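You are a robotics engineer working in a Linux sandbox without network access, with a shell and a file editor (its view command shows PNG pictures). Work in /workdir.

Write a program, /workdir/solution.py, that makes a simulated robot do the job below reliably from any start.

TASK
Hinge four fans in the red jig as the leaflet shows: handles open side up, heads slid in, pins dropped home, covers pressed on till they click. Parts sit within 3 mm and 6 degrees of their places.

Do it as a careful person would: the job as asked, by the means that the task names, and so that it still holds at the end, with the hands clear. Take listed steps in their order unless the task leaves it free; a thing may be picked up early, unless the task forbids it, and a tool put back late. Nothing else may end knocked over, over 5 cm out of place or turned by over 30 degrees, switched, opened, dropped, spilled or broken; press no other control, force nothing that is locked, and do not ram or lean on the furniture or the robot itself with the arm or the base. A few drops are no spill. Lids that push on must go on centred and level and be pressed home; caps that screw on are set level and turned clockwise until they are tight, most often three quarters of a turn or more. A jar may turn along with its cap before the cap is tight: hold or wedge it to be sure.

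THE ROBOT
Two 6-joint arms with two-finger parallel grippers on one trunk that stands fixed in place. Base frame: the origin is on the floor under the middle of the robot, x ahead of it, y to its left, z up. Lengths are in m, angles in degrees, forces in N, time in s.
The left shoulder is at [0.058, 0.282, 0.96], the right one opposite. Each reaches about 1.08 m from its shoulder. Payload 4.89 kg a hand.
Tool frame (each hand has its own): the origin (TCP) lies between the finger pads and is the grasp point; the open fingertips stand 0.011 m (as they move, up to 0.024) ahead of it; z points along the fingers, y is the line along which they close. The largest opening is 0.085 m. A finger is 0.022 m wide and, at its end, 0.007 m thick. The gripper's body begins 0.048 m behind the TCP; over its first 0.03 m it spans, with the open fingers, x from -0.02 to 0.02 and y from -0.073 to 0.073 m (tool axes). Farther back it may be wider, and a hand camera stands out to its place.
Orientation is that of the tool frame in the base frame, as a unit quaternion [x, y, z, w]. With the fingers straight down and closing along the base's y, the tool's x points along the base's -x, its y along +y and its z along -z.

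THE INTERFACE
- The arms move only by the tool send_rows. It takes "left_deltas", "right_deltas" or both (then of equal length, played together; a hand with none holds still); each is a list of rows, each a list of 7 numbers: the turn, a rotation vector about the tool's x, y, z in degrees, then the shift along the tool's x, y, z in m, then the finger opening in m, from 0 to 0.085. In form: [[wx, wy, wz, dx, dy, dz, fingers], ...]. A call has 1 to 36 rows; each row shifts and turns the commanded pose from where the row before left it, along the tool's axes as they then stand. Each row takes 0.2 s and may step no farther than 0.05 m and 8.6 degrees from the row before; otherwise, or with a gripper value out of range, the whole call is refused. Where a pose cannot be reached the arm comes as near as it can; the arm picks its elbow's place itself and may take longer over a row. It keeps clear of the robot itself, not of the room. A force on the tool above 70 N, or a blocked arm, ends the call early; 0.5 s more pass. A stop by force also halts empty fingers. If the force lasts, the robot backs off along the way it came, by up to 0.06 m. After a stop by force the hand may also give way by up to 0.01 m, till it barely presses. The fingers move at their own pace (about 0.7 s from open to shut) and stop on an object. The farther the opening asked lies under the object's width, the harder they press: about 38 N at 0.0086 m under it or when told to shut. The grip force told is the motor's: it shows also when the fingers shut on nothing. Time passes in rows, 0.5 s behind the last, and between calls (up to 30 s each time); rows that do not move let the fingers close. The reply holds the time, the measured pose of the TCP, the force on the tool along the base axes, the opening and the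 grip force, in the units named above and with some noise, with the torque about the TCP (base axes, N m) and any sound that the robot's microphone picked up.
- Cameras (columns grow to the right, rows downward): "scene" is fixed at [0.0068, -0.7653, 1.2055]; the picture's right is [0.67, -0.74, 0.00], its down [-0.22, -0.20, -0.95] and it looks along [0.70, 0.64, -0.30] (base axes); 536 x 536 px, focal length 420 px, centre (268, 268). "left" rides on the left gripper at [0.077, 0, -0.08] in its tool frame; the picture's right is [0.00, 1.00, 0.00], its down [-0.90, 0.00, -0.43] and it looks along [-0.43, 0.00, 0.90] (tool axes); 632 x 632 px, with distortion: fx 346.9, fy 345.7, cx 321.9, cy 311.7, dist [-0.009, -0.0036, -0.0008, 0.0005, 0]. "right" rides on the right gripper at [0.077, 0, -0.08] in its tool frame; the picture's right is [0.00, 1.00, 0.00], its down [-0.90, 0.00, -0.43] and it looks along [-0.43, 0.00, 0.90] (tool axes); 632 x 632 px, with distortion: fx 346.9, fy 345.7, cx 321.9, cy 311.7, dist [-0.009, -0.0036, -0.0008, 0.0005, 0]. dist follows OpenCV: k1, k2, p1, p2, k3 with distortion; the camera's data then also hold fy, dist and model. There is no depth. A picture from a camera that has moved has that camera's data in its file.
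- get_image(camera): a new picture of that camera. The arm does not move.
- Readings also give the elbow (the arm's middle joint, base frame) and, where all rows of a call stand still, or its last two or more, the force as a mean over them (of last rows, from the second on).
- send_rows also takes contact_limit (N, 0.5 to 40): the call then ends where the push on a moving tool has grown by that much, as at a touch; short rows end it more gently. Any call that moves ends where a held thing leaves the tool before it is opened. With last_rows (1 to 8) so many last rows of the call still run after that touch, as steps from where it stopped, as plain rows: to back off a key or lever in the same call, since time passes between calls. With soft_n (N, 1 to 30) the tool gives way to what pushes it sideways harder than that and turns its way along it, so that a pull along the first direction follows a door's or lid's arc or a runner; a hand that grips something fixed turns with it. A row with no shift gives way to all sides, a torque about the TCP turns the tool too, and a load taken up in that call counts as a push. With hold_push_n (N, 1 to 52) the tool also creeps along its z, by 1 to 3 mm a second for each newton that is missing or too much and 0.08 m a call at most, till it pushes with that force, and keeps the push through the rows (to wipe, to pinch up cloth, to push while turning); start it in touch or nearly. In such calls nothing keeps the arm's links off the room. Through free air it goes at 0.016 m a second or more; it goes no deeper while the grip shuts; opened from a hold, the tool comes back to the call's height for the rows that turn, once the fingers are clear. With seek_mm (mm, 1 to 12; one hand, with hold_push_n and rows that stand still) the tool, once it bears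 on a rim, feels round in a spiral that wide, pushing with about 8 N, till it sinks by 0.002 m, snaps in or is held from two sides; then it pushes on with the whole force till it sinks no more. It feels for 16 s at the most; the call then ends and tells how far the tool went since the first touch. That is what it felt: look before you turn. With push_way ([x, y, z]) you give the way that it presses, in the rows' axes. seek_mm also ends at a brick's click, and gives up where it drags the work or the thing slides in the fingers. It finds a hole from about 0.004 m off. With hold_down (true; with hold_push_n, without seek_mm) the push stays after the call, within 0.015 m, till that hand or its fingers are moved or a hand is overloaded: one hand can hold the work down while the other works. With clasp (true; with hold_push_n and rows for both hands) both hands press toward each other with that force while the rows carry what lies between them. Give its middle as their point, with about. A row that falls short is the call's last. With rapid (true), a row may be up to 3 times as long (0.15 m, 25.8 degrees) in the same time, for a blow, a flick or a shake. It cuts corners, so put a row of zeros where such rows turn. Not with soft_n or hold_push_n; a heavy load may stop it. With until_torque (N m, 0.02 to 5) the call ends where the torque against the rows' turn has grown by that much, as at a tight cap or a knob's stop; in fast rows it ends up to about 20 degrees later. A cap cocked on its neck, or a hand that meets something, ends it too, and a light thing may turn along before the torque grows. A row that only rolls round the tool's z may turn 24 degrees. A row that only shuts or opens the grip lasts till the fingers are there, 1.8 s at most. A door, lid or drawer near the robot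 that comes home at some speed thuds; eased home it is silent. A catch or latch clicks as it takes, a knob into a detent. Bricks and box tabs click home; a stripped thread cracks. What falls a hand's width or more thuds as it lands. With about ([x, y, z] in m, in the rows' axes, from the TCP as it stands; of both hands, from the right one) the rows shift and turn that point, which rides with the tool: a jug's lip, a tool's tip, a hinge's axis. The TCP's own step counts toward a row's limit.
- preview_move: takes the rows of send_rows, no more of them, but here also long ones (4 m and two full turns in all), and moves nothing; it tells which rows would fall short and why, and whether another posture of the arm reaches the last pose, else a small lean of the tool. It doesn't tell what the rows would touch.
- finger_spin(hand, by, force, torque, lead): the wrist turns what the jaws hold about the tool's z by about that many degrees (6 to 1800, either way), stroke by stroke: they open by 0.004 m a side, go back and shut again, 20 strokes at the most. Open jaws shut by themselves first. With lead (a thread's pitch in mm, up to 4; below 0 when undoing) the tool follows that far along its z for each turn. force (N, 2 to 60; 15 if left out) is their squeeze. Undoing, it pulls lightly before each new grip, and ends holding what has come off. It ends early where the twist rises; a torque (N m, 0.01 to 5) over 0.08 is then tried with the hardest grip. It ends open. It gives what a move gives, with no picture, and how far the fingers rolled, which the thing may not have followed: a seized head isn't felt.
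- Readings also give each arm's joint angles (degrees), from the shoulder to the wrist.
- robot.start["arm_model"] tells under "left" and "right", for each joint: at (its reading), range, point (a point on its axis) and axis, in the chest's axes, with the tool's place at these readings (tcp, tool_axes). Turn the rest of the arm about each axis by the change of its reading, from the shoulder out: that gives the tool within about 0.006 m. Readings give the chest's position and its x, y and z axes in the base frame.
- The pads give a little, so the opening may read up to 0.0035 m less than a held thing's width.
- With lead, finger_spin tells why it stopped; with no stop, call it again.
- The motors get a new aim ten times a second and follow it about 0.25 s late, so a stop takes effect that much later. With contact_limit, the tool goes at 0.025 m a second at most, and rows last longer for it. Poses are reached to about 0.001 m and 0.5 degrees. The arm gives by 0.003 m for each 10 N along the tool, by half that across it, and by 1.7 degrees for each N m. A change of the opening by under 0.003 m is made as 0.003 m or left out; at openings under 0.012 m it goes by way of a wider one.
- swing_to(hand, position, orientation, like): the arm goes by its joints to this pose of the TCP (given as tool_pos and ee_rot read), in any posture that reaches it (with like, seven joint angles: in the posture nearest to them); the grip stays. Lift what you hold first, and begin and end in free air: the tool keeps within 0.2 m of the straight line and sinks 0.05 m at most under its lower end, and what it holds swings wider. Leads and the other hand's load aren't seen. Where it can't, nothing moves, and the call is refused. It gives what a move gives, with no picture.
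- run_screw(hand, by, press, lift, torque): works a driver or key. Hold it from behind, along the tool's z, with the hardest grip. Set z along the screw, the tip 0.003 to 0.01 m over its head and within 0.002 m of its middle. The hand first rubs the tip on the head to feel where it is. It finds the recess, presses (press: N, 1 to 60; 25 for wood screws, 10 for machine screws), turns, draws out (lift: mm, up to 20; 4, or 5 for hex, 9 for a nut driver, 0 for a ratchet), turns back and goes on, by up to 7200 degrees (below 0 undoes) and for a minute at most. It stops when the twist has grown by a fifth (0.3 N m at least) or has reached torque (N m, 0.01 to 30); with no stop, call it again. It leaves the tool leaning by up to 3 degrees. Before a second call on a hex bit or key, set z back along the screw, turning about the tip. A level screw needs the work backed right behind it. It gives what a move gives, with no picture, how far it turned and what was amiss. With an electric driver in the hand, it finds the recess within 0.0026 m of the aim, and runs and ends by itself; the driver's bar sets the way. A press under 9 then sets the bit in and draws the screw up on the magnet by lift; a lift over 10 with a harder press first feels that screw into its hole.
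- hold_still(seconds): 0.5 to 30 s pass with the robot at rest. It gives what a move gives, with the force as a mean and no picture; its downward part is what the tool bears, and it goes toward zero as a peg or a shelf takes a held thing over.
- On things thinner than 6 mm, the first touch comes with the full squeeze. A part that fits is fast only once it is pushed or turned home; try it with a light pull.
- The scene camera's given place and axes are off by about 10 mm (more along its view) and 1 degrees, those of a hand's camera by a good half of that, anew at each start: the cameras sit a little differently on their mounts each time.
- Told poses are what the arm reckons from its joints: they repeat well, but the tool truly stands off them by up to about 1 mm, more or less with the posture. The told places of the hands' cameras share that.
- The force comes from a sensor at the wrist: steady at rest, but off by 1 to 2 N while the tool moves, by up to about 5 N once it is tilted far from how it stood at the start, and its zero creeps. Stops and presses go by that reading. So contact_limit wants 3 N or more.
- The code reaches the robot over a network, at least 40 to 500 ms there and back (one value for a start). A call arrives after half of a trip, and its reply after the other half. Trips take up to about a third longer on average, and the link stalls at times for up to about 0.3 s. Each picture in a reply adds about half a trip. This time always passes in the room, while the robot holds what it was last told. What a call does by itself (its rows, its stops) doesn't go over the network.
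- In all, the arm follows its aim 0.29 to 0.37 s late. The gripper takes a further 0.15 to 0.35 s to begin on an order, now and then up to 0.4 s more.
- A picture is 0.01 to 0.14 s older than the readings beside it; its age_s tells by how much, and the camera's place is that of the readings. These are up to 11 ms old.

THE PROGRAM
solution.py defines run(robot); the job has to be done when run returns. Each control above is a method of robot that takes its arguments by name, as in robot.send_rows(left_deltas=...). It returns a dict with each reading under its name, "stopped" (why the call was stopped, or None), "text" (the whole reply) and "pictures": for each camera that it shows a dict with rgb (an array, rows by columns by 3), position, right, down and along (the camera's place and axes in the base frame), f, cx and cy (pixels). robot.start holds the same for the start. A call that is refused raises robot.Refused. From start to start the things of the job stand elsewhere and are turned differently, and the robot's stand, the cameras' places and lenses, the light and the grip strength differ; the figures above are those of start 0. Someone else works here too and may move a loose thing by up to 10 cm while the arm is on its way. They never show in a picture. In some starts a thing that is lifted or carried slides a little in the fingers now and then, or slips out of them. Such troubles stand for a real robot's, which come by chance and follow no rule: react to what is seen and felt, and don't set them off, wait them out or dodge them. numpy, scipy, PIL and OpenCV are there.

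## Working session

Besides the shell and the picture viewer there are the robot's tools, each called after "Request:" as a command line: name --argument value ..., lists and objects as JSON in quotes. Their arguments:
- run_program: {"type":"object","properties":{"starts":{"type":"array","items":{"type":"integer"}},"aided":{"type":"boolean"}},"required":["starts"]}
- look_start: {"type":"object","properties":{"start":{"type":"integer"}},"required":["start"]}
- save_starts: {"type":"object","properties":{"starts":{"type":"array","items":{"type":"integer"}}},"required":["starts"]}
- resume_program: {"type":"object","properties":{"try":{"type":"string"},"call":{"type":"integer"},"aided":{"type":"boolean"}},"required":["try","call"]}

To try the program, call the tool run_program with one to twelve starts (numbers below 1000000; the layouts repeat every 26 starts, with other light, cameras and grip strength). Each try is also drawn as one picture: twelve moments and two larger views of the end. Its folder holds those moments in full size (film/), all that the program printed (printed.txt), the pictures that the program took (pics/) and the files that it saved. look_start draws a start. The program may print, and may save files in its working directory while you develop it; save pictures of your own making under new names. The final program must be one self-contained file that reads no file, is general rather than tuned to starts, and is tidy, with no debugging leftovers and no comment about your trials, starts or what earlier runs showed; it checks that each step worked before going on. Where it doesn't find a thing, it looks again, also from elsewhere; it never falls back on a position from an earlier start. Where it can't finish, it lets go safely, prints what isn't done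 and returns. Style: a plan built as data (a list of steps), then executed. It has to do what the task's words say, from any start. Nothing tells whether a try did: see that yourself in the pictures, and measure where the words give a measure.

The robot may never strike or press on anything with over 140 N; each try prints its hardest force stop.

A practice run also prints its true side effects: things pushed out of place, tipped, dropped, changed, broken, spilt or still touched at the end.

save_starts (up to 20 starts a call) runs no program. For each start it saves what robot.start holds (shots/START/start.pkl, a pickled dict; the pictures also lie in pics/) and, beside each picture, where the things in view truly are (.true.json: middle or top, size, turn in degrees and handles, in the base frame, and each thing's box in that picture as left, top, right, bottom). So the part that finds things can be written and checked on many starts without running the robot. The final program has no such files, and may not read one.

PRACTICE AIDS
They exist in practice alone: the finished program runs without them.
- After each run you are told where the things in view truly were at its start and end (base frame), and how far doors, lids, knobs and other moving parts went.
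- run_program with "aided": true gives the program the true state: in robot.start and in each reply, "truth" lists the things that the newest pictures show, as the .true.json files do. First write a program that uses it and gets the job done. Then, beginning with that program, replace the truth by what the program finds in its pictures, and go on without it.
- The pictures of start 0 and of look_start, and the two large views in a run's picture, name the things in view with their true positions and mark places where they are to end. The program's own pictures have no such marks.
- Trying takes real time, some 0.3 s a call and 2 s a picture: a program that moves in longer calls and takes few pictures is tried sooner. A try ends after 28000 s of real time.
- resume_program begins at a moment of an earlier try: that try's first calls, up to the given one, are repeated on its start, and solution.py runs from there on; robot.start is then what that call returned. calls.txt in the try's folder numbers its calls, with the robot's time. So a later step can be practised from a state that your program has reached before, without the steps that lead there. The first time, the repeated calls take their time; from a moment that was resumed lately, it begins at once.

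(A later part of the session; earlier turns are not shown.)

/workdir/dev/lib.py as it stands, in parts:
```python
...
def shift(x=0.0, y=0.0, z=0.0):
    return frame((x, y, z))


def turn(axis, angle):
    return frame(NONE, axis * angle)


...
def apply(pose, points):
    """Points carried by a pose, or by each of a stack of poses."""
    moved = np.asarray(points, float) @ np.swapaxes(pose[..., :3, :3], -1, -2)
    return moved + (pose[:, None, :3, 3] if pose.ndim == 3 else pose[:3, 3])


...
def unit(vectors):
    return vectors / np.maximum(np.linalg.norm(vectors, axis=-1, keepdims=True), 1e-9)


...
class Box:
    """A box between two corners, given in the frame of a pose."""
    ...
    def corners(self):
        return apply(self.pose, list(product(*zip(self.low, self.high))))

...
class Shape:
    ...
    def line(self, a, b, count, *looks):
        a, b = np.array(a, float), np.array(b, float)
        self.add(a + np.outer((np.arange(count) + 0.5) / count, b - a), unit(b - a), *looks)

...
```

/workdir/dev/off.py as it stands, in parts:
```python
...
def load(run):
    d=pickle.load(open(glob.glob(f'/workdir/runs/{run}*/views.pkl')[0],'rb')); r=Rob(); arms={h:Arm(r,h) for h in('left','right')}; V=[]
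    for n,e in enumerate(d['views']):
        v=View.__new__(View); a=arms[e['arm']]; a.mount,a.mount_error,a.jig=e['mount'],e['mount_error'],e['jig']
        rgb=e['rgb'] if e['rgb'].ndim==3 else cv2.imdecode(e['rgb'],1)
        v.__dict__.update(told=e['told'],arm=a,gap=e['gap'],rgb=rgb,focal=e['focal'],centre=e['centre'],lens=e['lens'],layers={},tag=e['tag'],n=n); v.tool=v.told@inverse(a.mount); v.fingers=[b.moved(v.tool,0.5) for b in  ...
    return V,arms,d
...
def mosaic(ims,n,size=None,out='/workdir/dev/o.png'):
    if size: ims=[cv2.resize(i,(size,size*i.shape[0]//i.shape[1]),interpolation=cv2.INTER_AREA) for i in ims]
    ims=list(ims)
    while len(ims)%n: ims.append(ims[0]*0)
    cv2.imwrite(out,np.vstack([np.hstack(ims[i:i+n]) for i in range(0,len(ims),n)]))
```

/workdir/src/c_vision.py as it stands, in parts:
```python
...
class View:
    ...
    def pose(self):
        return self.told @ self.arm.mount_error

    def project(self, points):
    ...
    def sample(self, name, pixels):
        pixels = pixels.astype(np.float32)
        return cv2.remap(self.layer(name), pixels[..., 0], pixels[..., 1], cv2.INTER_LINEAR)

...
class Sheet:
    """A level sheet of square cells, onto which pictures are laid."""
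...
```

Request:
run_program --starts '[1,2,3,4,6,7,8,9,10,11,12,13]'

```text
start 1: the program ran to its end; ended at 127 s after 64 calls; force stops 0; side effects: none; picture: runs/010_start1/film.png
truly, at the start (base frame, m): open fan handle middle [0.911, 0.05, 0.779], turned 0.0 degrees; loose fan head middle [0.819, -0.448, 0.792], turned 12.0 degrees; hinge pin middle [0.689, -0.178, 0.78], turned -100.0 degrees; open fan handle middle [0.877, 0.112, 0.779], turned 29.0 degrees; loose fan head middle [0.941, -0.422, 0.792], turned 12.0 degrees; hinge pin middle [0.682, -0.217, 0.78], turned -100.0 degrees; open fan handle middle [1.063, 0.175, 0.779], turned -111.0 degrees; loose fan head middle [0.838, -0.536, 0.792], turned 12.0 degrees; hinge pin middle [0.675, -0.257, 0.78], turned -100.0 degrees; open fan handle middle [0.926, 0.266, 0.779], turned -121.0 degrees; loose fan head middle [0.96, -0.51, 0.792], turned 12.0 degrees; hinge pin middle [0.668, -0.296, 0.78], turned -100.0 degrees; grey handle cover middle [0.733, 0.069, 0.774], turned 1.0 degrees; grey handle cover middle [0.732, 0.12, 0.774], turned 1.0 degrees; grey handle cover middle [0.731, 0.171, 0.774], turned 1.0 degrees; grey handle cover middle [0.731, 0.222, 0.774], turned 0.0 degrees
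truly, at the end (base frame, m): open fan handle middle [0.911, 0.05, 0.779], turned 0.0 degrees; loose fan head middle [0.819, -0.448, 0.792], turned 12.0 degrees; hinge pin middle [0.689, -0.178, 0.78], turned -100.0 degrees; open fan handle middle [0.877, 0.112, 0.779], turned 29.0 degrees; loose fan head middle [0.941, -0.422, 0.792], turned 12.0 degrees; hinge pin middle [0.682, -0.217, 0.78], turned -100.0 degrees; open fan handle middle [1.063, 0.175, 0.779], turned -111.0 degrees; loose fan head middle [0.838, -0.536, 0.792], turned 12.0 degrees; hinge pin middle [0.675, -0.257, 0.78], turned -100.0 degrees; open fan handle middle [0.926, 0.266, 0.779], turned -121.0 degrees; loose fan head middle [0.96, -0.51, 0.792], turned 12.0 degrees; hinge pin middle [0.668, -0.296, 0.78], turned -100.0 degrees; grey handle cover middle [0.733, 0.069, 0.774], turned 1.0 degrees; grey handle cover middle [0.732, 0.12, 0.774], turned 1.0 degrees; grey handle cover middle [0.731, 0.171, 0.774], turned 1.0 degrees; grey handle cover middle [0.731, 0.222, 0.774], turned 0.0 degrees
truly, parts that move: kitchen scale tare button slides from 0 (shut) to 2 (open) mm: -0 at the start, -0 to -0 on the way, -0 at the end; spray bottle trigger turns from 0 (shut) to 20 (open) degrees: -0 at the start, -0 to -0 on the way, -0 at the end

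start 2: the program ran to its end; ended at 116 s after 64 calls; force stops 0; side effects: none; picture: runs/010_start2/film.png
truly, at the start (base frame, m): open fan handle middle [0.834, 0.192, 0.779], turned 82.0 degrees; loose fan head middle [0.797, -0.489, 0.792], turned 4.0 degrees; hinge pin middle [0.71, -0.187, 0.78], turned -91.0 degrees; open fan handle middle [0.907, 0.085, 0.779], turned 22.0 degrees; loose fan head middle [0.922, -0.48, 0.792], turned 4.0 degrees; hinge pin middle [0.709, -0.227, 0.78], turned -91.0 degrees; open fan handle middle [0.817, 0.009, 0.779], turned -179.0 degrees; loose fan head middle [0.804, -0.579, 0.792], turned 4.0 degrees; hinge pin middle [0.708, -0.267, 0.78], turned -91.0 degrees; open fan handle middle [1.037, 0.175, 0.779], turned -83.0 degrees; loose fan head middle [0.929, -0.569, 0.792], turned 4.0 degrees; hinge pin middle [0.707, -0.307, 0.78], turned -91.0 degrees; grey handle cover middle [0.746, 0.056, 0.774], turned 5.0 degrees; grey handle cover middle [0.741, 0.106, 0.774], turned 5.0 degrees; grey handle cover middle [0.737, 0.157, 0.774], turned 5.0 degrees; grey handle cover middle [0.732, 0.208, 0.774], turned 4.0 degrees
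truly, at the end (base frame, m): open fan handle middle [0.834, 0.192, 0.779], turned 82.0 degrees; loose fan head middle [0.797, -0.489, 0.792], turned 4.0 degrees; hinge pin middle [0.71, -0.187, 0.78], turned -91.0 degrees; open fan handle middle [0.907, 0.085, 0.779], turned 22.0 degrees; loose fan head middle [0.922, -0.48, 0.792], turned 4.0 degrees; hinge pin middle [0.709, -0.227, 0.78], turned -91.0 degrees; open fan handle middle [0.817, 0.009, 0.779], turned -179.0 degrees; loose fan head middle [0.804, -0.579, 0.792], turned 4.0 degrees; hinge pin middle [0.708, -0.267, 0.78], turned -91.0 degrees; open fan handle middle [1.037, 0.175, 0.779], turned -83.0 degrees; loose fan head middle [0.929, -0.569, 0.792], turned 4.0 degrees; hinge pin middle [0.707, -0.307, 0.78], turned -91.0 degrees; grey handle cover middle [0.746, 0.056, 0.774], turned 5.0 degrees; grey handle cover middle [0.741, 0.106, 0.774], turned 5.0 degrees; grey handle cover middle [0.737, 0.157, 0.774], turned 5.0 degrees; grey handle cover middle [0.732, 0.208, 0.774], turned 4.0 degrees
truly, parts that move: kitchen scale tare button slides from 0 (shut) to 2 (open) mm: -0 at the start, -0 to -0 on the way, -0 at the end; spray bottle trigger turns from 0 (shut) to 20 (open) degrees: -0 at the start, -0 to -0 on the way, -0 at the end

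start 3: the program ran to its end; ended at 108 s after 64 calls; force stops 0; side effects: none; picture: runs/010_start3/film.png
truly, at the start (base frame, m): open fan handle middle [0.882, 0.026, 0.779], turned 106.0 degrees; loose fan head middle [0.758, -0.553, 0.792], turned 3.0 degrees; hinge pin middle [0.676, -0.283, 0.78], turned -85.0 degrees; open fan handle middle [1.021, 0.049, 0.779], turned 15.0 degrees; loose fan head middle [0.882, -0.548, 0.792], turned 3.0 degrees; hinge pin middle [0.679, -0.323, 0.78], turned -85.0 degrees; open fan handle middle [0.935, 0.196, 0.779], turned -148.0 degrees; loose fan head middle [0.762, -0.643, 0.792], turned 3.0 degrees; hinge pin middle [0.682, -0.363, 0.78], turned -85.0 degrees; open fan handle middle [0.915, 0.116, 0.779], turned 6.0 degrees; loose fan head middle [0.886, -0.638, 0.792], turned 3.0 degrees; hinge pin middle [0.685, -0.403, 0.78], turned -85.0 degrees; grey handle cover middle [0.747, -0.05, 0.774], turned 7.0 degrees; grey handle cover middle [0.741, 0.001, 0.774], turned 7.0 degrees; grey handle cover middle [0.735, 0.051, 0.774], turned 7.0 degrees; grey handle cover middle [0.729, 0.102, 0.774], turned 6.0 degrees
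truly, at the end (base frame, m): open fan handle middle [0.882, 0.026, 0.779], turned 106.0 degrees; loose fan head middle [0.758, -0.553, 0.792], turned 3.0 degrees; hinge pin middle [0.676, -0.283, 0.78], turned -85.0 degrees; open fan handle middle [1.021, 0.049, 0.779], turned 15.0 degrees; loose fan head middle [0.882, -0.548, 0.792], turned 3.0 degrees; hinge pin middle [0.679, -0.323, 0.78], turned -85.0 degrees; open fan handle middle [0.935, 0.196, 0.779], turned -148.0 degrees; loose fan head middle [0.762, -0.643, 0.792], turned 3.0 degrees; hinge pin middle [0.682, -0.363, 0.78], turned -85.0 degrees; open fan handle middle [0.915, 0.116, 0.779], turned 6.0 degrees; loose fan head middle [0.886, -0.638, 0.792], turned 3.0 degrees; hinge pin middle [0.685, -0.403, 0.78], turned -85.0 degrees; grey handle cover middle [0.747, -0.05, 0.774], turned 7.0 degrees; grey handle cover middle [0.741, 0.001, 0.774], turned 7.0 degrees; grey handle cover middle [0.735, 0.051, 0.774], turned 7.0 degrees; grey handle cover middle [0.729, 0.102, 0.774], turned 6.0 degrees
truly, parts that move: kitchen scale tare button slides from 0 (shut) to 2 (open) mm: -0 at the start, -0 to -0 on the way, -0 at the end; spray bottle trigger turns from 0 (shut) to 20 (open) degrees: -0 at the start, -0 to -0 on the way, -0 at the end

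start 4: the program ran to its end; ended at 119 s after 64 calls; force stops 0; side effects: none; picture: runs/010_start4/film.png
truly, at the start (base frame, m): open fan handle middle [0.894, 0.12, 0.779], turned 4.0 degrees; loose fan head middle [0.776, -0.362, 0.792], turned -10.0 degrees; hinge pin middle [0.693, -0.157, 0.78], turned -98.0 degrees; open fan handle middle [0.889, 0.163, 0.779], turned -1.0 degrees; loose fan head middle [0.899, -0.385, 0.792], turned -10.0 degrees; hinge pin middle [0.688, -0.196, 0.78], turned -98.0 degrees; open fan handle middle [0.907, 0.204, 0.779], turned 4.0 degrees; loose fan head middle [0.76, -0.451, 0.792], turned -10.0 degrees; hinge pin middle [0.683, -0.236, 0.78], turned -98.0 degrees; open fan handle middle [0.953, 0.317, 0.779], turned 124.0 degrees; loose fan head middle [0.883, -0.473, 0.792], turned -10.0 degrees; hinge pin middle [0.678, -0.276, 0.78], turned -98.0 degrees; grey handle cover middle [0.74, 0.126, 0.774], turned 11.0 degrees; grey handle cover middle [0.73, 0.176, 0.774], turned 11.0 degrees; grey handle cover middle [0.721, 0.226, 0.774], turned 11.0 degrees; grey handle cover middle [0.711, 0.276, 0.774], turned 10.0 degrees
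truly, at the end (base frame, m): open fan handle middle [0.894, 0.12, 0.779], turned 4.0 degrees; loose fan head middle [0.776, -0.362, 0.792], turned -10.0 degrees; hinge pin middle [0.693, -0.157, 0.78], turned -98.0 degrees; open fan handle middle [0.889, 0.163, 0.779], turned -1.0 degrees; loose fan head middle [0.899, -0.385, 0.792], turned -10.0 degrees; hinge pin middle [0.688, -0.196, 0.78], turned -98.0 degrees; open fan handle middle [0.907, 0.204, 0.779], turned 4.0 degrees; loose fan head middle [0.76, -0.451, 0.792], turned -10.0 degrees; hinge pin middle [0.683, -0.236, 0.78], turned -98.0 degrees; open fan handle middle [0.953, 0.317, 0.779], turned 124.0 degrees; loose fan head middle [0.883, -0.473, 0.792], turned -10.0 degrees; hinge pin middle [0.678, -0.276, 0.78], turned -98.0 degrees; grey handle cover middle [0.74, 0.126, 0.774], turned 11.0 degrees; grey handle cover middle [0.73, 0.176, 0.774], turned 11.0 degrees; grey handle cover middle [0.721, 0.226, 0.774], turned 11.0 degrees; grey handle cover middle [0.711, 0.276, 0.774], turned 10.0 degrees
truly, parts that move: kitchen scale tare button slides from 0 (shut) to 2 (open) mm: -0 at the start, -0 to -0 on the way, -0 at the end; spray bottle trigger turns from 0 (shut) to 20 (open) degrees: -0 at the start, -0 to -0 on the way, -0 at the end; carton flap turns from 0 (shut) to 150 (open) degrees: 100 at the start, 100 to 100 on the way, 100 at the end

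start 6: the program ran to its end; ended at 129 s after 64 calls; force stops 0; side effects: none; picture: runs/010_start6/film.png
truly, at the start (base frame, m): open fan handle middle [0.842, -0.011, 0.779], turned -144.0 degrees; loose fan head middle [0.792, -0.524, 0.792], turned 1.0 degrees; hinge pin middle [0.652, -0.195, 0.78], turned -94.0 degrees; open fan handle middle [0.869, 0.078, 0.779], turned 16.0 degrees; loose fan head middle [0.917, -0.522, 0.792], turned 1.0 degrees; hinge pin middle [0.649, -0.235, 0.78], turned -94.0 degrees; open fan handle middle [0.673, 0.191, 0.779], turned -154.0 degrees; loose fan head middle [0.793, -0.614, 0.792], turned 1.0 degrees; hinge pin middle [0.646, -0.275, 0.78], turned -94.0 degrees; open fan handle middle [0.863, 0.208, 0.779], turned 70.0 degrees; loose fan head middle [0.918, -0.612, 0.792], turned 1.0 degrees; hinge pin middle [0.643, -0.315, 0.78], turned -94.0 degrees; grey handle cover middle [0.691, -0.043, 0.774], turned 9.0 degrees; grey handle cover middle [0.683, 0.007, 0.774], turned 9.0 degrees; grey handle cover middle [0.675, 0.058, 0.774], turned 9.0 degrees; grey handle cover middle [0.667, 0.108, 0.774], turned 8.0 degrees
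truly, at the end (base frame, m): open fan handle middle [0.842, -0.011, 0.779], turned -144.0 degrees; loose fan head middle [0.792, -0.524, 0.792], turned 1.0 degrees; hinge pin middle [0.652, -0.195, 0.78], turned -94.0 degrees; open fan handle middle [0.869, 0.078, 0.779], turned 16.0 degrees; loose fan head middle [0.917, -0.522, 0.792], turned 1.0 degrees; hinge pin middle [0.649, -0.235, 0.78], turned -94.0 degrees; open fan handle middle [0.673, 0.191, 0.779], turned -154.0 degrees; loose fan head middle [0.793, -0.614, 0.792], turned 1.0 degrees; hinge pin middle [0.646, -0.275, 0.78], turned -94.0 degrees; open fan handle middle [0.863, 0.208, 0.779], turned 70.0 degrees; loose fan head middle [0.918, -0.612, 0.792], turned 1.0 degrees; hinge pin middle [0.643, -0.315, 0.78], turned -94.0 degrees; grey handle cover middle [0.691, -0.043, 0.774], turned 9.0 degrees; grey handle cover middle [0.683, 0.007, 0.774], turned 9.0 degrees; grey handle cover middle [0.675, 0.058, 0.774], turned 9.0 degrees; grey handle cover middle [0.667, 0.108, 0.774], turned 8.0 degrees
truly, parts that move: spray bottle trigger turns from 0 (shut) to 20 (open) degrees: -0 at the start, -0 to -0 on the way, -0 at the end; kitchen scale tare button slides from 0 (shut) to 2 (open) mm: -0 at the start, -0 to -0 on the way, -0 at the end

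start 7: the program ran to its end; ended at 113 s after 64 calls; force stops 0; side effects: none; picture: runs/010_start7/film.png
truly, at the start (base frame, m): open fan handle middle [0.831, 0.053, 0.779], turned -17.0 degrees; loose fan head middle [0.756, -0.426, 0.792], turned -6.0 degrees; hinge pin middle [0.656, -0.144, 0.78], turned -96.0 degrees; open fan handle middle [0.903, 0.117, 0.779], turned -1.0 degrees; loose fan head middle [0.88, -0.44, 0.792], turned -6.0 degrees; hinge pin middle [0.651, -0.184, 0.78], turned -96.0 degrees; open fan handle middle [0.897, 0.184, 0.779], turned 4.0 degrees; loose fan head middle [0.746, -0.516, 0.792], turned -6.0 degrees; hinge pin middle [0.647, -0.223, 0.78], turned -96.0 degrees; open fan handle middle [0.81, 0.286, 0.779], turned -94.0 degrees; loose fan head middle [0.87, -0.529, 0.792], turned -6.0 degrees; hinge pin middle [0.642, -0.263, 0.78], turned -96.0 degrees; grey handle cover middle [0.686, 0.11, 0.774], turned -2.0 degrees; grey handle cover middle [0.687, 0.161, 0.774], turned -2.0 degrees; grey handle cover middle [0.689, 0.212, 0.774], turned -2.0 degrees; grey handle cover middle [0.691, 0.263, 0.774], turned -3.0 degrees
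truly, at the end (base frame, m): open fan handle middle [0.831, 0.053, 0.779], turned -17.0 degrees; loose fan head middle [0.756, -0.426, 0.792], turned -6.0 degrees; hinge pin middle [0.656, -0.144, 0.78], turned -96.0 degrees; open fan handle middle [0.903, 0.117, 0.779], turned -1.0 degrees; loose fan head middle [0.88, -0.44, 0.792], turned -6.0 degrees; hinge pin middle [0.651, -0.184, 0.78], turned -96.0 degrees; open fan handle middle [0.897, 0.184, 0.779], turned 4.0 degrees; loose fan head middle [0.746, -0.516, 0.792], turned -6.0 degrees; hinge pin middle [0.647, -0.223, 0.78], turned -96.0 degrees; open fan handle middle [0.81, 0.286, 0.779], turned -94.0 degrees; loose fan head middle [0.87, -0.529, 0.792], turned -6.0 degrees; hinge pin middle [0.642, -0.263, 0.78], turned -96.0 degrees; grey handle cover middle [0.686, 0.11, 0.774], turned -2.0 degrees; grey handle cover middle [0.687, 0.161, 0.774], turned -2.0 degrees; grey handle cover middle [0.689, 0.212, 0.774], turned -2.0 degrees; grey handle cover middle [0.691, 0.263, 0.774], turned -3.0 degrees
truly, parts that move: kitchen scale tare button slides from 0 (shut) to 2 (open) mm: -0 at the start, -0 to -0 on the way, -0 at the end; spray bottle trigger turns from 0 (shut) to 20 (open) degrees: -0 at the start, -0 to -0 on the way, -0 at the end

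start 8: the program ran to its end; ended at 108 s after 64 calls; force stops 0; side effects: none; picture: runs/010_start8/film.png
truly, at the start (base frame, m): open fan handle middle [0.976, 0.23, 0.779], turned 57.0 degrees; loose fan head middle [0.712, -0.399, 0.792], turned 1.0 degrees; hinge pin middle [0.652, -0.095, 0.78], turned -98.0 degrees; open fan handle middle [0.811, 0.121, 0.779], turned -16.0 degrees; loose fan head middle [0.837, -0.397, 0.792], turned 1.0 degrees; hinge pin middle [0.646, -0.134, 0.78], turned -98.0 degrees; open fan handle middle [0.841, 0.201, 0.779], turned 11.0 degrees; loose fan head middle [0.713, -0.489, 0.792], turned 1.0 degrees; hinge pin middle [0.641, -0.174, 0.78], turned -98.0 degrees; open fan handle middle [0.862, 0.277, 0.779], turned -25.0 degrees; loose fan head middle [0.838, -0.487, 0.792], turned 1.0 degrees; hinge pin middle [0.635, -0.214, 0.78], turned -98.0 degrees; grey handle cover middle [0.671, 0.11, 0.774], turned 2.0 degrees; grey handle cover middle [0.669, 0.161, 0.774], turned 3.0 degrees; grey handle cover middle [0.667, 0.212, 0.774], turned 3.0 degrees; grey handle cover middle [0.664, 0.263, 0.774], turned 1.0 degrees
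truly, at the end (base frame, m): open fan handle middle [0.976, 0.23, 0.779], turned 57.0 degrees; loose fan head middle [0.712, -0.399, 0.792], turned 1.0 degrees; hinge pin middle [0.652, -0.095, 0.78], turned -98.0 degrees; open fan handle middle [0.811, 0.121, 0.779], turned -16.0 degrees; loose fan head middle [0.837, -0.397, 0.792], turned 1.0 degrees; hinge pin middle [0.646, -0.134, 0.78], turned -98.0 degrees; open fan handle middle [0.841, 0.201, 0.779], turned 11.0 degrees; loose fan head middle [0.713, -0.489, 0.792], turned 1.0 degrees; hinge pin middle [0.641, -0.174, 0.78], turned -98.0 degrees; open fan handle middle [0.862, 0.277, 0.779], turned -25.0 degrees; loose fan head middle [0.838, -0.487, 0.792], turned 1.0 degrees; hinge pin middle [0.635, -0.214, 0.78], turned -98.0 degrees; grey handle cover middle [0.671, 0.11, 0.774], turned 2.0 degrees; grey handle cover middle [0.669, 0.161, 0.774], turned 3.0 degrees; grey handle cover middle [0.667, 0.212, 0.774], turned 3.0 degrees; grey handle cover middle [0.664, 0.263, 0.774], turned 1.0 degrees
truly, parts that move: kitchen scale tare button slides from 0 (shut) to 2 (open) mm: -0 at the start, -0 to -0 on the way, -0 at the end; spray bottle trigger turns from 0 (shut) to 20 (open) degrees: -0 at the start, -0 to -0 on the way, -0 at the end

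start 9: the program ran to its end; ended at 125 s after 64 calls; force stops 0; side effects: none; picture: runs/010_start9/film.png
truly, at the start (base frame, m): open fan handle middle [0.888, -0.051, 0.779], turned 4.0 degrees; loose fan head middle [0.749, -0.517, 0.792], turned -3.0 degrees; hinge pin middle [0.69, -0.226, 0.78], turned -90.0 degrees; open fan handle middle [0.86, 0.011, 0.779], turned 5.0 degrees; loose fan head middle [0.874, -0.524, 0.792], turned -3.0 degrees; hinge pin middle [0.691, -0.266, 0.78], turned -90.0 degrees; open fan handle middle [0.893, 0.078, 0.779], turned -170.0 degrees; loose fan head middle [0.744, -0.607, 0.792], turned -3.0 degrees; hinge pin middle [0.691, -0.306, 0.78], turned -90.0 degrees; open fan handle middle [0.947, 0.19, 0.779], turned -58.0 degrees; loose fan head middle [0.869, -0.614, 0.792], turned -3.0 degrees; hinge pin middle [0.691, -0.346, 0.78], turned -90.0 degrees; grey handle cover middle [0.711, -0.024, 0.774], turned -4.0 degrees; grey handle cover middle [0.715, 0.027, 0.774], turned -4.0 degrees; grey handle cover middle [0.718, 0.078, 0.774], turned -4.0 degrees; grey handle cover middle [0.722, 0.129, 0.774], turned -5.0 degrees
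truly, at the end (base frame, m): open fan handle middle [0.888, -0.051, 0.779], turned 4.0 degrees; loose fan head middle [0.749, -0.517, 0.792], turned -3.0 degrees; open fan handle middle [0.86, 0.011, 0.779], turned 5.0 degrees; loose fan head middle [0.874, -0.524, 0.792], turned -3.0 degrees; hinge pin middle [0.691, -0.266, 0.78], turned -90.0 degrees; open fan handle middle [0.893, 0.078, 0.779], turned -170.0 degrees; loose fan head middle [0.744, -0.607, 0.792], turned -3.0 degrees; hinge pin middle [0.691, -0.306, 0.78], turned -90.0 degrees; open fan handle middle [0.947, 0.19, 0.779], turned -58.0 degrees; loose fan head middle [0.869, -0.614, 0.792], turned -3.0 degrees; hinge pin middle [0.691, -0.346, 0.78], turned -90.0 degrees; grey handle cover middle [0.711, -0.024, 0.774], turned -4.0 degrees; grey handle cover middle [0.715, 0.027, 0.774], turned -4.0 degrees; grey handle cover middle [0.718, 0.078, 0.774], turned -4.0 degrees; grey handle cover middle [0.722, 0.129, 0.774], turned -5.0 degrees; spray bottle trigger middle [0.82, 0.386, 0.985], turned to -0.0 degrees (shut 0.0, open 20.0)
truly, parts that move: spray bottle trigger turns from 0 (shut) to 20 (open) degrees: -0 at the start, -0 to -0 on the way, -0 at the end; kitchen scale tare button slides from 0 (shut) to 2 (open) mm: -0 at the start, -0 to -0 on the way, -0 at the end

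start 10: the program ran to its end; ended at 112 s after 64 calls; force stops 0; side effects: none; picture: runs/010_start10/film.png
truly, at the start (base frame, m): open fan handle middle [0.873, 0.058, 0.779], turned -10.0 degrees; loose fan head middle [0.811, -0.439, 0.792], turned 7.0 degrees; hinge pin middle [0.683, -0.139, 0.78], turned -82.0 degrees; open fan handle middle [0.919, 0.107, 0.779], turned 2.0 degrees; loose fan head middle [0.935, -0.424, 0.792], turned 7.0 degrees; hinge pin middle [0.688, -0.178, 0.78], turned -82.0 degrees; open fan handle middle [1.0, 0.179, 0.779], turned 35.0 degrees; loose fan head middle [0.822, -0.529, 0.792], turned 7.0 degrees; hinge pin middle [0.693, -0.218, 0.78], turned -82.0 degrees; open fan handle middle [0.877, 0.271, 0.779], turned 152.0 degrees; loose fan head middle [0.946, -0.514, 0.792], turned 7.0 degrees; hinge pin middle [0.699, -0.258, 0.78], turned -82.0 degrees; grey handle cover middle [0.73, 0.059, 0.774], turned 1.0 degrees; grey handle cover middle [0.729, 0.11, 0.774], turned 2.0 degrees; grey handle cover middle [0.728, 0.161, 0.774], turned 2.0 degrees; grey handle cover middle [0.727, 0.212, 0.774], turned 0.0 degrees
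truly, at the end (base frame, m): open fan handle middle [0.873, 0.058, 0.779], turned -10.0 degrees; loose fan head middle [0.811, -0.439, 0.792], turned 7.0 degrees; hinge pin middle [0.683, -0.139, 0.78], turned -82.0 degrees; open fan handle middle [0.919, 0.107, 0.779], turned 2.0 degrees; loose fan head middle [0.935, -0.424, 0.792], turned 7.0 degrees; hinge pin middle [0.688, -0.178, 0.78], turned -82.0 degrees; open fan handle middle [1.0, 0.179, 0.779], turned 35.0 degrees; loose fan head middle [0.822, -0.529, 0.792], turned 7.0 degrees; hinge pin middle [0.693, -0.218, 0.78], turned -82.0 degrees; open fan handle middle [0.877, 0.271, 0.779], turned 152.0 degrees; loose fan head middle [0.946, -0.514, 0.792], turned 7.0 degrees; hinge pin middle [0.699, -0.258, 0.78], turned -82.0 degrees; grey handle cover middle [0.73, 0.059, 0.774], turned 1.0 degrees; grey handle cover middle [0.729, 0.11, 0.774], turned 2.0 degrees; grey handle cover middle [0.728, 0.161, 0.774], turned 2.0 degrees; grey handle cover middle [0.727, 0.212, 0.774], turned 0.0 degrees
truly, parts that move: kitchen scale tare button slides from 0 (shut) to 2 (open) mm: -0 at the start, -0 to -0 on the way, -0 at the end; spray bottle trigger turns from 0 (shut) to 20 (open) degrees: -0 at the start, -0 to -0 on the way, -0 at the end

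start 11: the program ran to its end; ended at 124 s after 64 calls; force stops 0; side effects: none; picture: runs/010_start11/film.png
truly, at the start (base frame, m): open fan handle middle [0.906, 0.105, 0.779], turned 1.0 degrees; loose fan head middle [0.737, -0.364, 0.792], turned -12.0 degrees; hinge pin middle [0.705, -0.068, 0.78], turned -91.0 degrees; open fan handle middle [0.967, 0.192, 0.779], turned 19.0 degrees; loose fan head middle [0.859, -0.39, 0.792], turned -12.0 degrees; hinge pin middle [0.704, -0.108, 0.78], turned -91.0 degrees; open fan handle middle [1.025, 0.329, 0.779], turned -141.0 degrees; loose fan head middle [0.718, -0.452, 0.792], turned -12.0 degrees; hinge pin middle [0.704, -0.148, 0.78], turned -91.0 degrees; open fan handle middle [0.859, 0.315, 0.779], turned 126.0 degrees; loose fan head middle [0.84, -0.478, 0.792], turned -12.0 degrees; hinge pin middle [0.703, -0.188, 0.78], turned -91.0 degrees; grey handle cover middle [0.736, 0.102, 0.774], turned 2.0 degrees; grey handle cover middle [0.734, 0.153, 0.774], turned 3.0 degrees; grey handle cover middle [0.732, 0.204, 0.774], turned 3.0 degrees; grey handle cover middle [0.73, 0.255, 0.774], turned 1.0 degrees
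truly, at the end (base frame, m): open fan handle middle [0.906, 0.105, 0.779], turned 1.0 degrees; loose fan head middle [0.737, -0.364, 0.792], turned -12.0 degrees; hinge pin middle [0.705, -0.068, 0.78], turned -91.0 degrees; open fan handle middle [0.967, 0.192, 0.779], turned 19.0 degrees; loose fan head middle [0.859, -0.39, 0.792], turned -12.0 degrees; hinge pin middle [0.704, -0.108, 0.78], turned -91.0 degrees; open fan handle middle [1.025, 0.329, 0.779], turned -141.0 degrees; loose fan head middle [0.718, -0.452, 0.792], turned -12.0 degrees; hinge pin middle [0.704, -0.148, 0.78], turned -91.0 degrees; open fan handle middle [0.859, 0.315, 0.779], turned 126.0 degrees; loose fan head middle [0.84, -0.478, 0.792], turned -12.0 degrees; hinge pin middle [0.703, -0.188, 0.78], turned -91.0 degrees; grey handle cover middle [0.736, 0.102, 0.774], turned 2.0 degrees; grey handle cover middle [0.734, 0.153, 0.774], turned 3.0 degrees; grey handle cover middle [0.732, 0.204, 0.774], turned 3.0 degrees; grey handle cover middle [0.73, 0.255, 0.774], turned 1.0 degrees
truly, parts that move: kitchen scale tare button slides from 0 (shut) to 2 (open) mm: -0 at the start, -0 to -0 on the way, -0 at the end; spray bottle trigger turns from 0 (shut) to 20 (open) degrees: -0 at the start, -0 to -0 on the way, -0 at the end

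start 12: the program ran to its end; ended at 119 s after 64 calls; force stops 0; side effects: none; picture: runs/010_start12/film.png
truly, at the start (base frame, m): open fan handle middle [0.858, 0.276, 0.779], turned -4.0 degrees; loose fan head middle [0.614, -0.421, 0.792], turned 0.0 degrees; hinge pin middle [0.59, -0.14, 0.78], turned -101.0 degrees; open fan handle middle [0.788, 0.093, 0.779], turned 2.0 degrees; loose fan head middle [0.739, -0.421, 0.792], turned 0.0 degrees; hinge pin middle [0.582, -0.179, 0.78], turned -101.0 degrees; open fan handle middle [0.652, 0.302, 0.779], turned -127.0 degrees; loose fan head middle [0.614, -0.511, 0.792], turned 0.0 degrees; hinge pin middle [0.575, -0.218, 0.78], turned -101.0 degrees; open fan handle middle [0.909, 0.194, 0.779], turned -39.0 degrees; loose fan head middle [0.739, -0.511, 0.792], turned 0.0 degrees; hinge pin middle [0.568, -0.258, 0.78], turned -101.0 degrees; grey handle cover middle [0.635, 0.059, 0.774], turned 0.0 degrees; grey handle cover middle [0.635, 0.11, 0.774], turned 0.0 degrees; grey handle cover middle [0.635, 0.161, 0.774], turned 0.0 degrees; grey handle cover middle [0.635, 0.212, 0.774], turned -1.0 degrees
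truly, at the end (base frame, m): open fan handle middle [0.858, 0.276, 0.779], turned -4.0 degrees; loose fan head middle [0.614, -0.421, 0.792], turned 0.0 degrees; hinge pin middle [0.59, -0.14, 0.78], turned -101.0 degrees; open fan handle middle [0.788, 0.093, 0.779], turned 2.0 degrees; loose fan head middle [0.739, -0.421, 0.792], turned 0.0 degrees; hinge pin middle [0.582, -0.179, 0.78], turned -101.0 degrees; open fan handle middle [0.652, 0.302, 0.779], turned -127.0 degrees; loose fan head middle [0.614, -0.511, 0.792], turned 0.0 degrees; hinge pin middle [0.575, -0.218, 0.78], turned -101.0 degrees; open fan handle middle [0.909, 0.194, 0.779], turned -39.0 degrees; loose fan head middle [0.739, -0.511, 0.792], turned 0.0 degrees; hinge pin middle [0.568, -0.258, 0.78], turned -101.0 degrees; grey handle cover middle [0.635, 0.059, 0.774], turned 0.0 degrees; grey handle cover middle [0.635, 0.11, 0.774], turned 0.0 degrees; grey handle cover middle [0.635, 0.161, 0.774], turned 0.0 degrees; grey handle cover middle [0.635, 0.212, 0.774], turned -1.0 degrees
truly, parts that move: spray bottle trigger turns from 0 (shut) to 20 (open) degrees: -0 at the start, -0 to -0 on the way, -0 at the end; kitchen scale tare button slides from 0 (shut) to 2 (open) mm: -0 at the start, -0 to -0 on the way, -0 at the end

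start 13: the program ran to its end; ended at 109 s after 64 calls; force stops 0; side effects: none; picture: runs/010_start13/film.png
truly, at the start (base frame, m): open fan handle middle [0.906, 0.106, 0.779], turned -3.0 degrees; loose fan head middle [0.822, -0.401, 0.792], turned 7.0 degrees; hinge pin middle [0.683, -0.069, 0.78], turned -88.0 degrees; open fan handle middle [1.021, 0.233, 0.779], turned -66.0 degrees; loose fan head middle [0.946, -0.385, 0.792], turned 7.0 degrees; hinge pin middle [0.685, -0.109, 0.78], turned -88.0 degrees; open fan handle middle [0.883, 0.221, 0.779], turned -22.0 degrees; loose fan head middle [0.833, -0.49, 0.792], turned 7.0 degrees; hinge pin middle [0.686, -0.149, 0.78], turned -88.0 degrees; open fan handle middle [0.872, 0.35, 0.779], turned 167.0 degrees; loose fan head middle [0.957, -0.474, 0.792], turned 7.0 degrees; hinge pin middle [0.688, -0.189, 0.78], turned -88.0 degrees; grey handle cover middle [0.749, 0.102, 0.774], turned 5.0 degrees; grey handle cover middle [0.745, 0.153, 0.774], turned 6.0 degrees; grey handle cover middle [0.74, 0.204, 0.774], turned 6.0 degrees; grey handle cover middle [0.735, 0.254, 0.774], turned 4.0 degrees
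truly, at the end (base frame, m): open fan handle middle [0.906, 0.106, 0.779], turned -3.0 degrees; loose fan head middle [0.822, -0.401, 0.792], turned 7.0 degrees; hinge pin middle [0.683, -0.069, 0.78], turned -88.0 degrees; open fan handle middle [1.021, 0.233, 0.779], turned -66.0 degrees; loose fan head middle [0.946, -0.385, 0.792], turned 7.0 degrees; hinge pin middle [0.685, -0.109, 0.78], turned -88.0 degrees; open fan handle middle [0.883, 0.221, 0.779], turned -22.0 degrees; loose fan head middle [0.833, -0.49, 0.792], turned 7.0 degrees; hinge pin middle [0.686, -0.149, 0.78], turned -88.0 degrees; open fan handle middle [0.872, 0.35, 0.779], turned 167.0 degrees; loose fan head middle [0.957, -0.474, 0.792], turned 7.0 degrees; hinge pin middle [0.688, -0.189, 0.78], turned -88.0 degrees; grey handle cover middle [0.749, 0.102, 0.774], turned 5.0 degrees; grey handle cover middle [0.745, 0.153, 0.774], turned 6.0 degrees; grey handle cover middle [0.74, 0.204, 0.774], turned 6.0 degrees; grey handle cover middle [0.735, 0.254, 0.774], turned 4.0 degrees
truly, parts that move: kitchen scale tare button slides from 0 (shut) to 2 (open) mm: -0 at the start, -0 to -0 on the way, -0 at the end; spray bottle trigger turns from 0 (shut) to 20 (open) degrees: -0 at the start, -0 to -0 on the way, -0 at the end
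```

```bash
cd /workdir; for d in runs/010_start*; do echo $d $(grep -E "^(left|right) (True|False)" $d/out.txt | cut -c1-105); done; grep -h "free way\|held up" runs/010_*/out.txt; du -sh runs/010_start1; df -h /workdir | tail -1; cd dev; cat > t.py <<'E'
from off import *
ims=[]
for s in (1,2,3,4,6,7,8,9,10,11,12,13):
    V,A,d=load(f'010_start{s}/'); J=A['left'].jig; Z_=[v for v in V if v.tag=='zone' and v.arm.name=='left']
    sh=Sheet(apply(J,(150,450,0)),330,380,2.0); px=Z_[-2].project(sh.points).astype(np.float32)
    acc=[]
    for v in Z_:
        px=v.project(sh.points).astype(np.float32); im=cv2.remap(v.rgb,px[...,0],px[...,1],cv2.INTER_LINEAR).astype(float); im[v.sample('free',px)<.99]=np.nan; acc.append(im)
    im=np.nan_to_num(np.nanmedian(acc,0)).astype(np.uint8).transpose(1,0,2)[::-1,::-1,::-1].copy(); cv2.putText(im,str(s),(5,15),0,.6,(0,255,255),2); ims.append(im)
mosaic(ims,4)
E
python3 t.py 2>/dev/null
```

```text
runs/010_start1 right True [ 4.72 -3.89 -8.1 0.29 -0.31 0.43] [ 809.33 -170.35 759.72 0.03 0. 0.02] 2.2016 left True [ 1.1 2.97 -6.77 0.05 0.41 -0.32] [ 807.79 -170.25 759.94 0.02 0.18 0.03] 1.29117
runs/010_start10 right True [ 0.69 -4.46 6.79 0.06 0.15 -0.7 ] [ 808.91 -169.17 759.4 -0. -0.05 0. ] 1.2367 left True [ 2.39 0.25 -6.45 0.48 -0.17 0.05] [ 809.06 -170.64 759.78 0. -0.05 -0.02] 1.22477
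runs/010_start11 right True [ 8.05 -4.67 0.93 0.38 0.15 -0.16] [ 809.77 -120.14 760.27 0.09 -0.09 -0.18] 1.8040 left True [ -6.19 -10.02 -0.72 0.09 -0.32 -0.18] [ 809.11 -120.69 759.81 -0.01 -0.07 -0.12] 1
runs/010_start12 right True [-0.13 -0.61 1.32 0.48 -0.1 -0.28] [ 708.41 -169.72 759.71 0.04 -0.07 0.03] 2.1351 left True [ 2.45 5.97 1.58 -0.03 -0.09 0.58] [ 708.14 -169.96 758.57 0.1 -0.01 -0.01] 1.46200
runs/010_start13 right True [ 2.55 4.14 -8.89 -0.17 -0.19 0.18] [ 809.32 -120.97 759.21 -0.08 -0.08 -0.03] 1.4922 left True [-0.34 4.45 12.12 0.15 -0.64 -0.23] [ 808.46 -120.48 759.65 0.01 0.06 0.01] 1.29226
runs/010_start2 right True [-4.22 -3.34 13.44 -0.04 0.29 -0.46] [ 809.95 -220.57 759.11 -0.14 -0.14 -0.02] 1.8365 left True [ 6.61 -0.72 3.79 -0.25 -0.32 0.2 ] [ 809.96 -220.6 759.6 -0.08 -0.15 0.09] 2.83261
runs/010_start3 right True [-4.5 0.17 -4.02 -0.43 0.35 0.09] [ 808.82 -269.54 759.71 0.1 -0. -0.05] 2.2718 left True [-2.77 -2.12 -1.63 0.07 0.29 -0.39] [ 808.24 -270.92 759.84 -0. 0. -0.08] 1.57725
runs/010_start4 right True [ -0.57 -8.66 -15.6 0.01 -0.69 -0.19] [ 809.17 -119.28 759.43 0.03 0.01 0.01] left True [-7.77 7.64 0.66 -0.27 -0.14 -0.54] [ 809.28 -120.4 760.55 0.03 -0.07 -0.17] 2.26842
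runs/010_start6 right True [-0.92 0.32 10.52 -0.36 0.13 0.1 ] [ 759.18 -270.86 759.57 -0.03 -0.01 -0.06] 1.5960 left True [-1.36 -1.06 5.16 -0.34 -0.4 0.57] [ 759.01 -270.15 759.72 -0.04 0.03 -0.08] 1.41931
runs/010_start7 right True [ 2.37 1.89 -0.57 -0.17 -0.22 0.93] [ 758.71 -170.37 759.86 0.02 0.02 -0.05] 1.4305 left True [ 2.64 4.88 -4.48 -0.03 -0.65 -0.54] [ 758.57 -170.37 759.48 -0.03 0.1 -0.05] 1.20516
runs/010_start8 right True [ -2.75 2.41 -11.41 0.01 0.12 0.47] [ 758.75 -120.87 759.53 -0.13 -0. 0.02] left True [ -5.5 -2.02 -16.52 0.14 0.82 0.45] [ 758.48 -120.25 759.25 -0.06 0.09 -0. ] 2
runs/010_start9 right True [ 2.07 8.87 -1.26 -0.15 0. 0.17] [ 807.86 -269.63 759.3 0.13 0.13 -0.04] 1.8983 left True [-1.09 -2.59 12.32 -0.25 0.22 0.63] [ 808.68 -269.74 758.87 0.04 0.09 0.04] 1.68018
55M	runs/010_start1
/dev/vda        252G  2.6G   79G   4% /
```

View /workdir/dev/o.png

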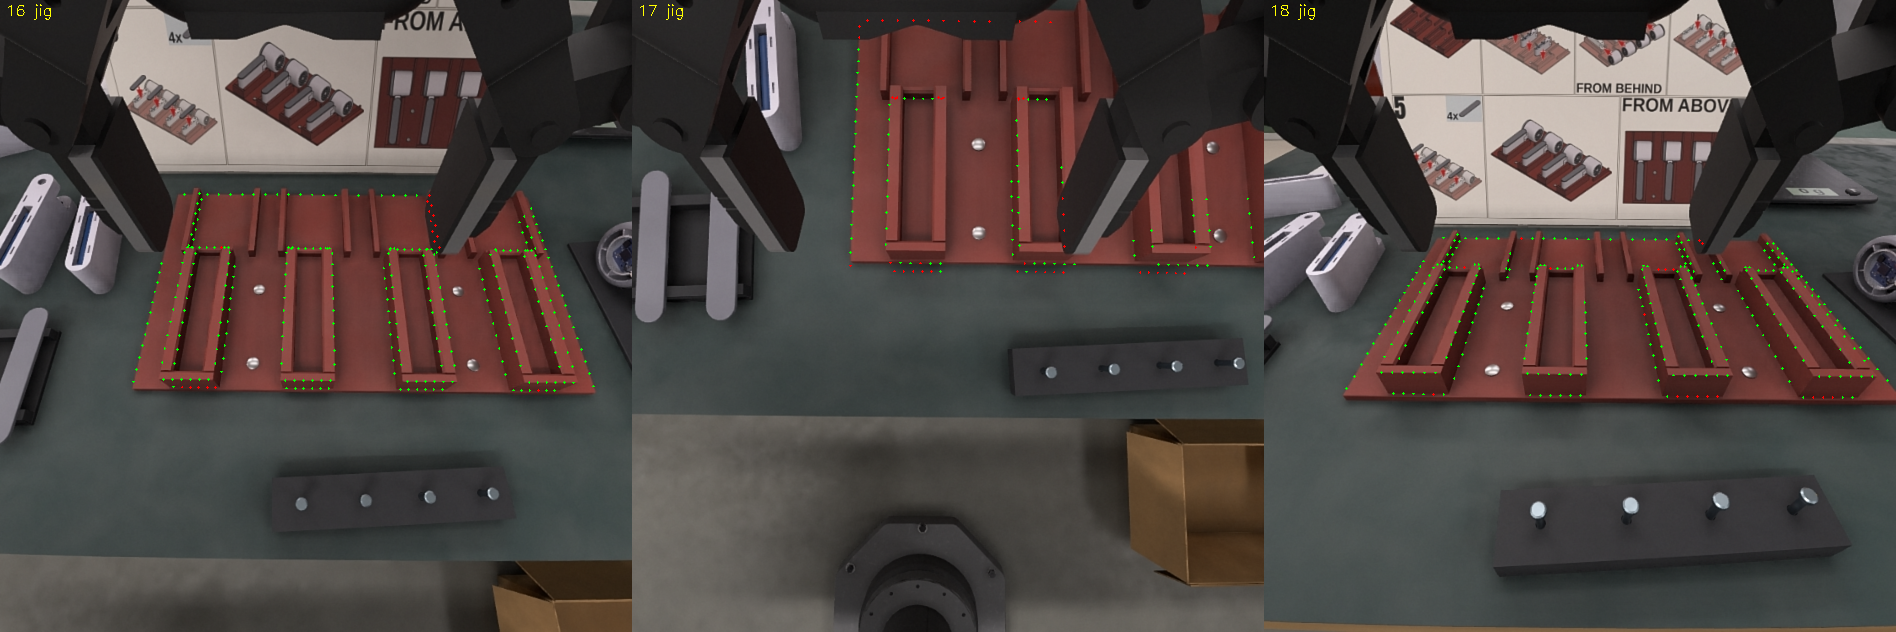

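```bash
cd /workdir/dev; python3 t.py 2>&1 | tail -4; sed -i "s#glob.glob(f'/workdir/runs/{run}\*/views.pkl')#glob.glob(f'/workdir/runs/{run}/views.pkl')#" off.py; python3 t.py 2>&1 | tail -2
```

```text
  File "/workdir/dev/off.py", line 7, in load
    d=pickle.load(open(glob.glob(f'/workdir/runs/{run}*/views.pkl')[0],'rb')); r=Rob(); arms={h:Arm(r,h) for h in('left','right')}; V=[]
                       ~~~~~~~~~~~~~~~~~~~~~~~~~~~~~~~~~~~~~~~~~~~~^^^
IndexError: list index out of range
/workdir/dev/t.py:9: RuntimeWarning: All-NaN slice encountered
  im=np.nan_to_num(np.nanmedian(acc,0)).astype(np.uint8).transpose(1,0,2)[::-1,::-1,::-1].copy(); cv2.putText(im,str(s),(5,15),0,.6,(0,255,255),2); ims.append(im)
```

View /workdir/dev/o.png

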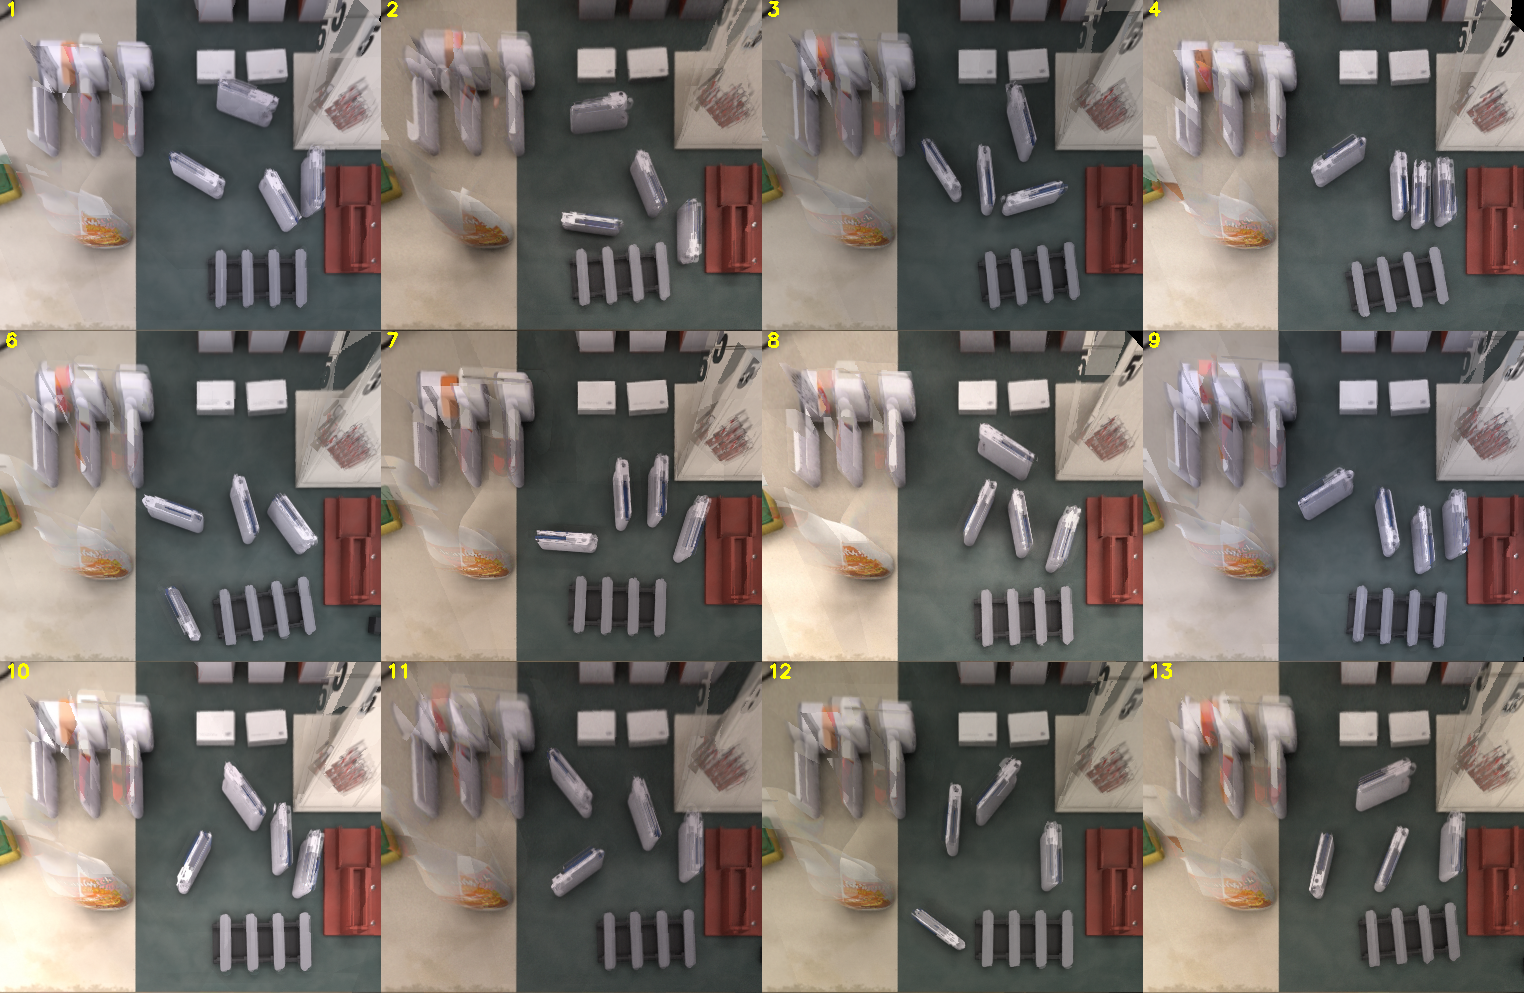

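```bash
cd /workdir/dev; cat >> off.py <<'E'
def ray(v,uv):
    K=np.array([[v.focal[0],0,v.centre[0]],[0,v.focal[1],v.centre[1]],[0,0,1]]); q=cv2.undistortPoints(np.array(uv,float).reshape(1,1,2),K,v.lens).ravel(); return unit(v.pose[:3,:3]@np.r_[q,1])
def tri(obs):
    A=np.zeros((3,3)); b=np.zeros(3)
    for v,uv in obs: r=ray(v,631-np.array(uv,float)); M=np.eye(3)-np.outer(r,r); A+=M; b+=M@v.pose[:3,3]
    return np.linalg.solve(A,b)
def boxes(v,bs,im=None,s=1):
    im=cv2.resize(v.rgb[:,:,::-1],None,fx=s,fy=s,interpolation=cv2.INTER_CUBIC)
    for b in bs:
        c=b.corners()
        if ((c-v.pose[:3,3])@v.pose[:3,2]).min()<20: continue
        q=((v.project(c)+.5)*s-.5).round().astype(int)
        for i in range(8):
            for k in(1,2,4):
                if not i&k: cv2.line(im,tuple(q[i]),tuple(q[i|k]),(0,255,0),1,cv2.LINE_AA)
    return im[::-1,::-1].copy()
E
cat > t.py <<'E'
from off import *
V,A,d=load('010_start10'); J=A['left'].jig
B=[Box((-22,590,0),(42,690,135),J),Box((-8,622,135),(28,660,235),J),Box((-8,595,215),(28,692,275),J),
Box((175,545,0),(360,760,58),J),Box((315,258,0),(378,442,16),J),Box((425,210,0),(480,440,200),J),
Box((0,-176,0),(3,244,300),J@shift(176,0,4)@turn(Y,30)),Box((176,-176,0),(370,244,8),J)]
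mosaic([boxes(V[i],B) for i in(-1,-2,-3,-4,-5,15)],3)
E
python3 t.py
```

```text
(no output)
```

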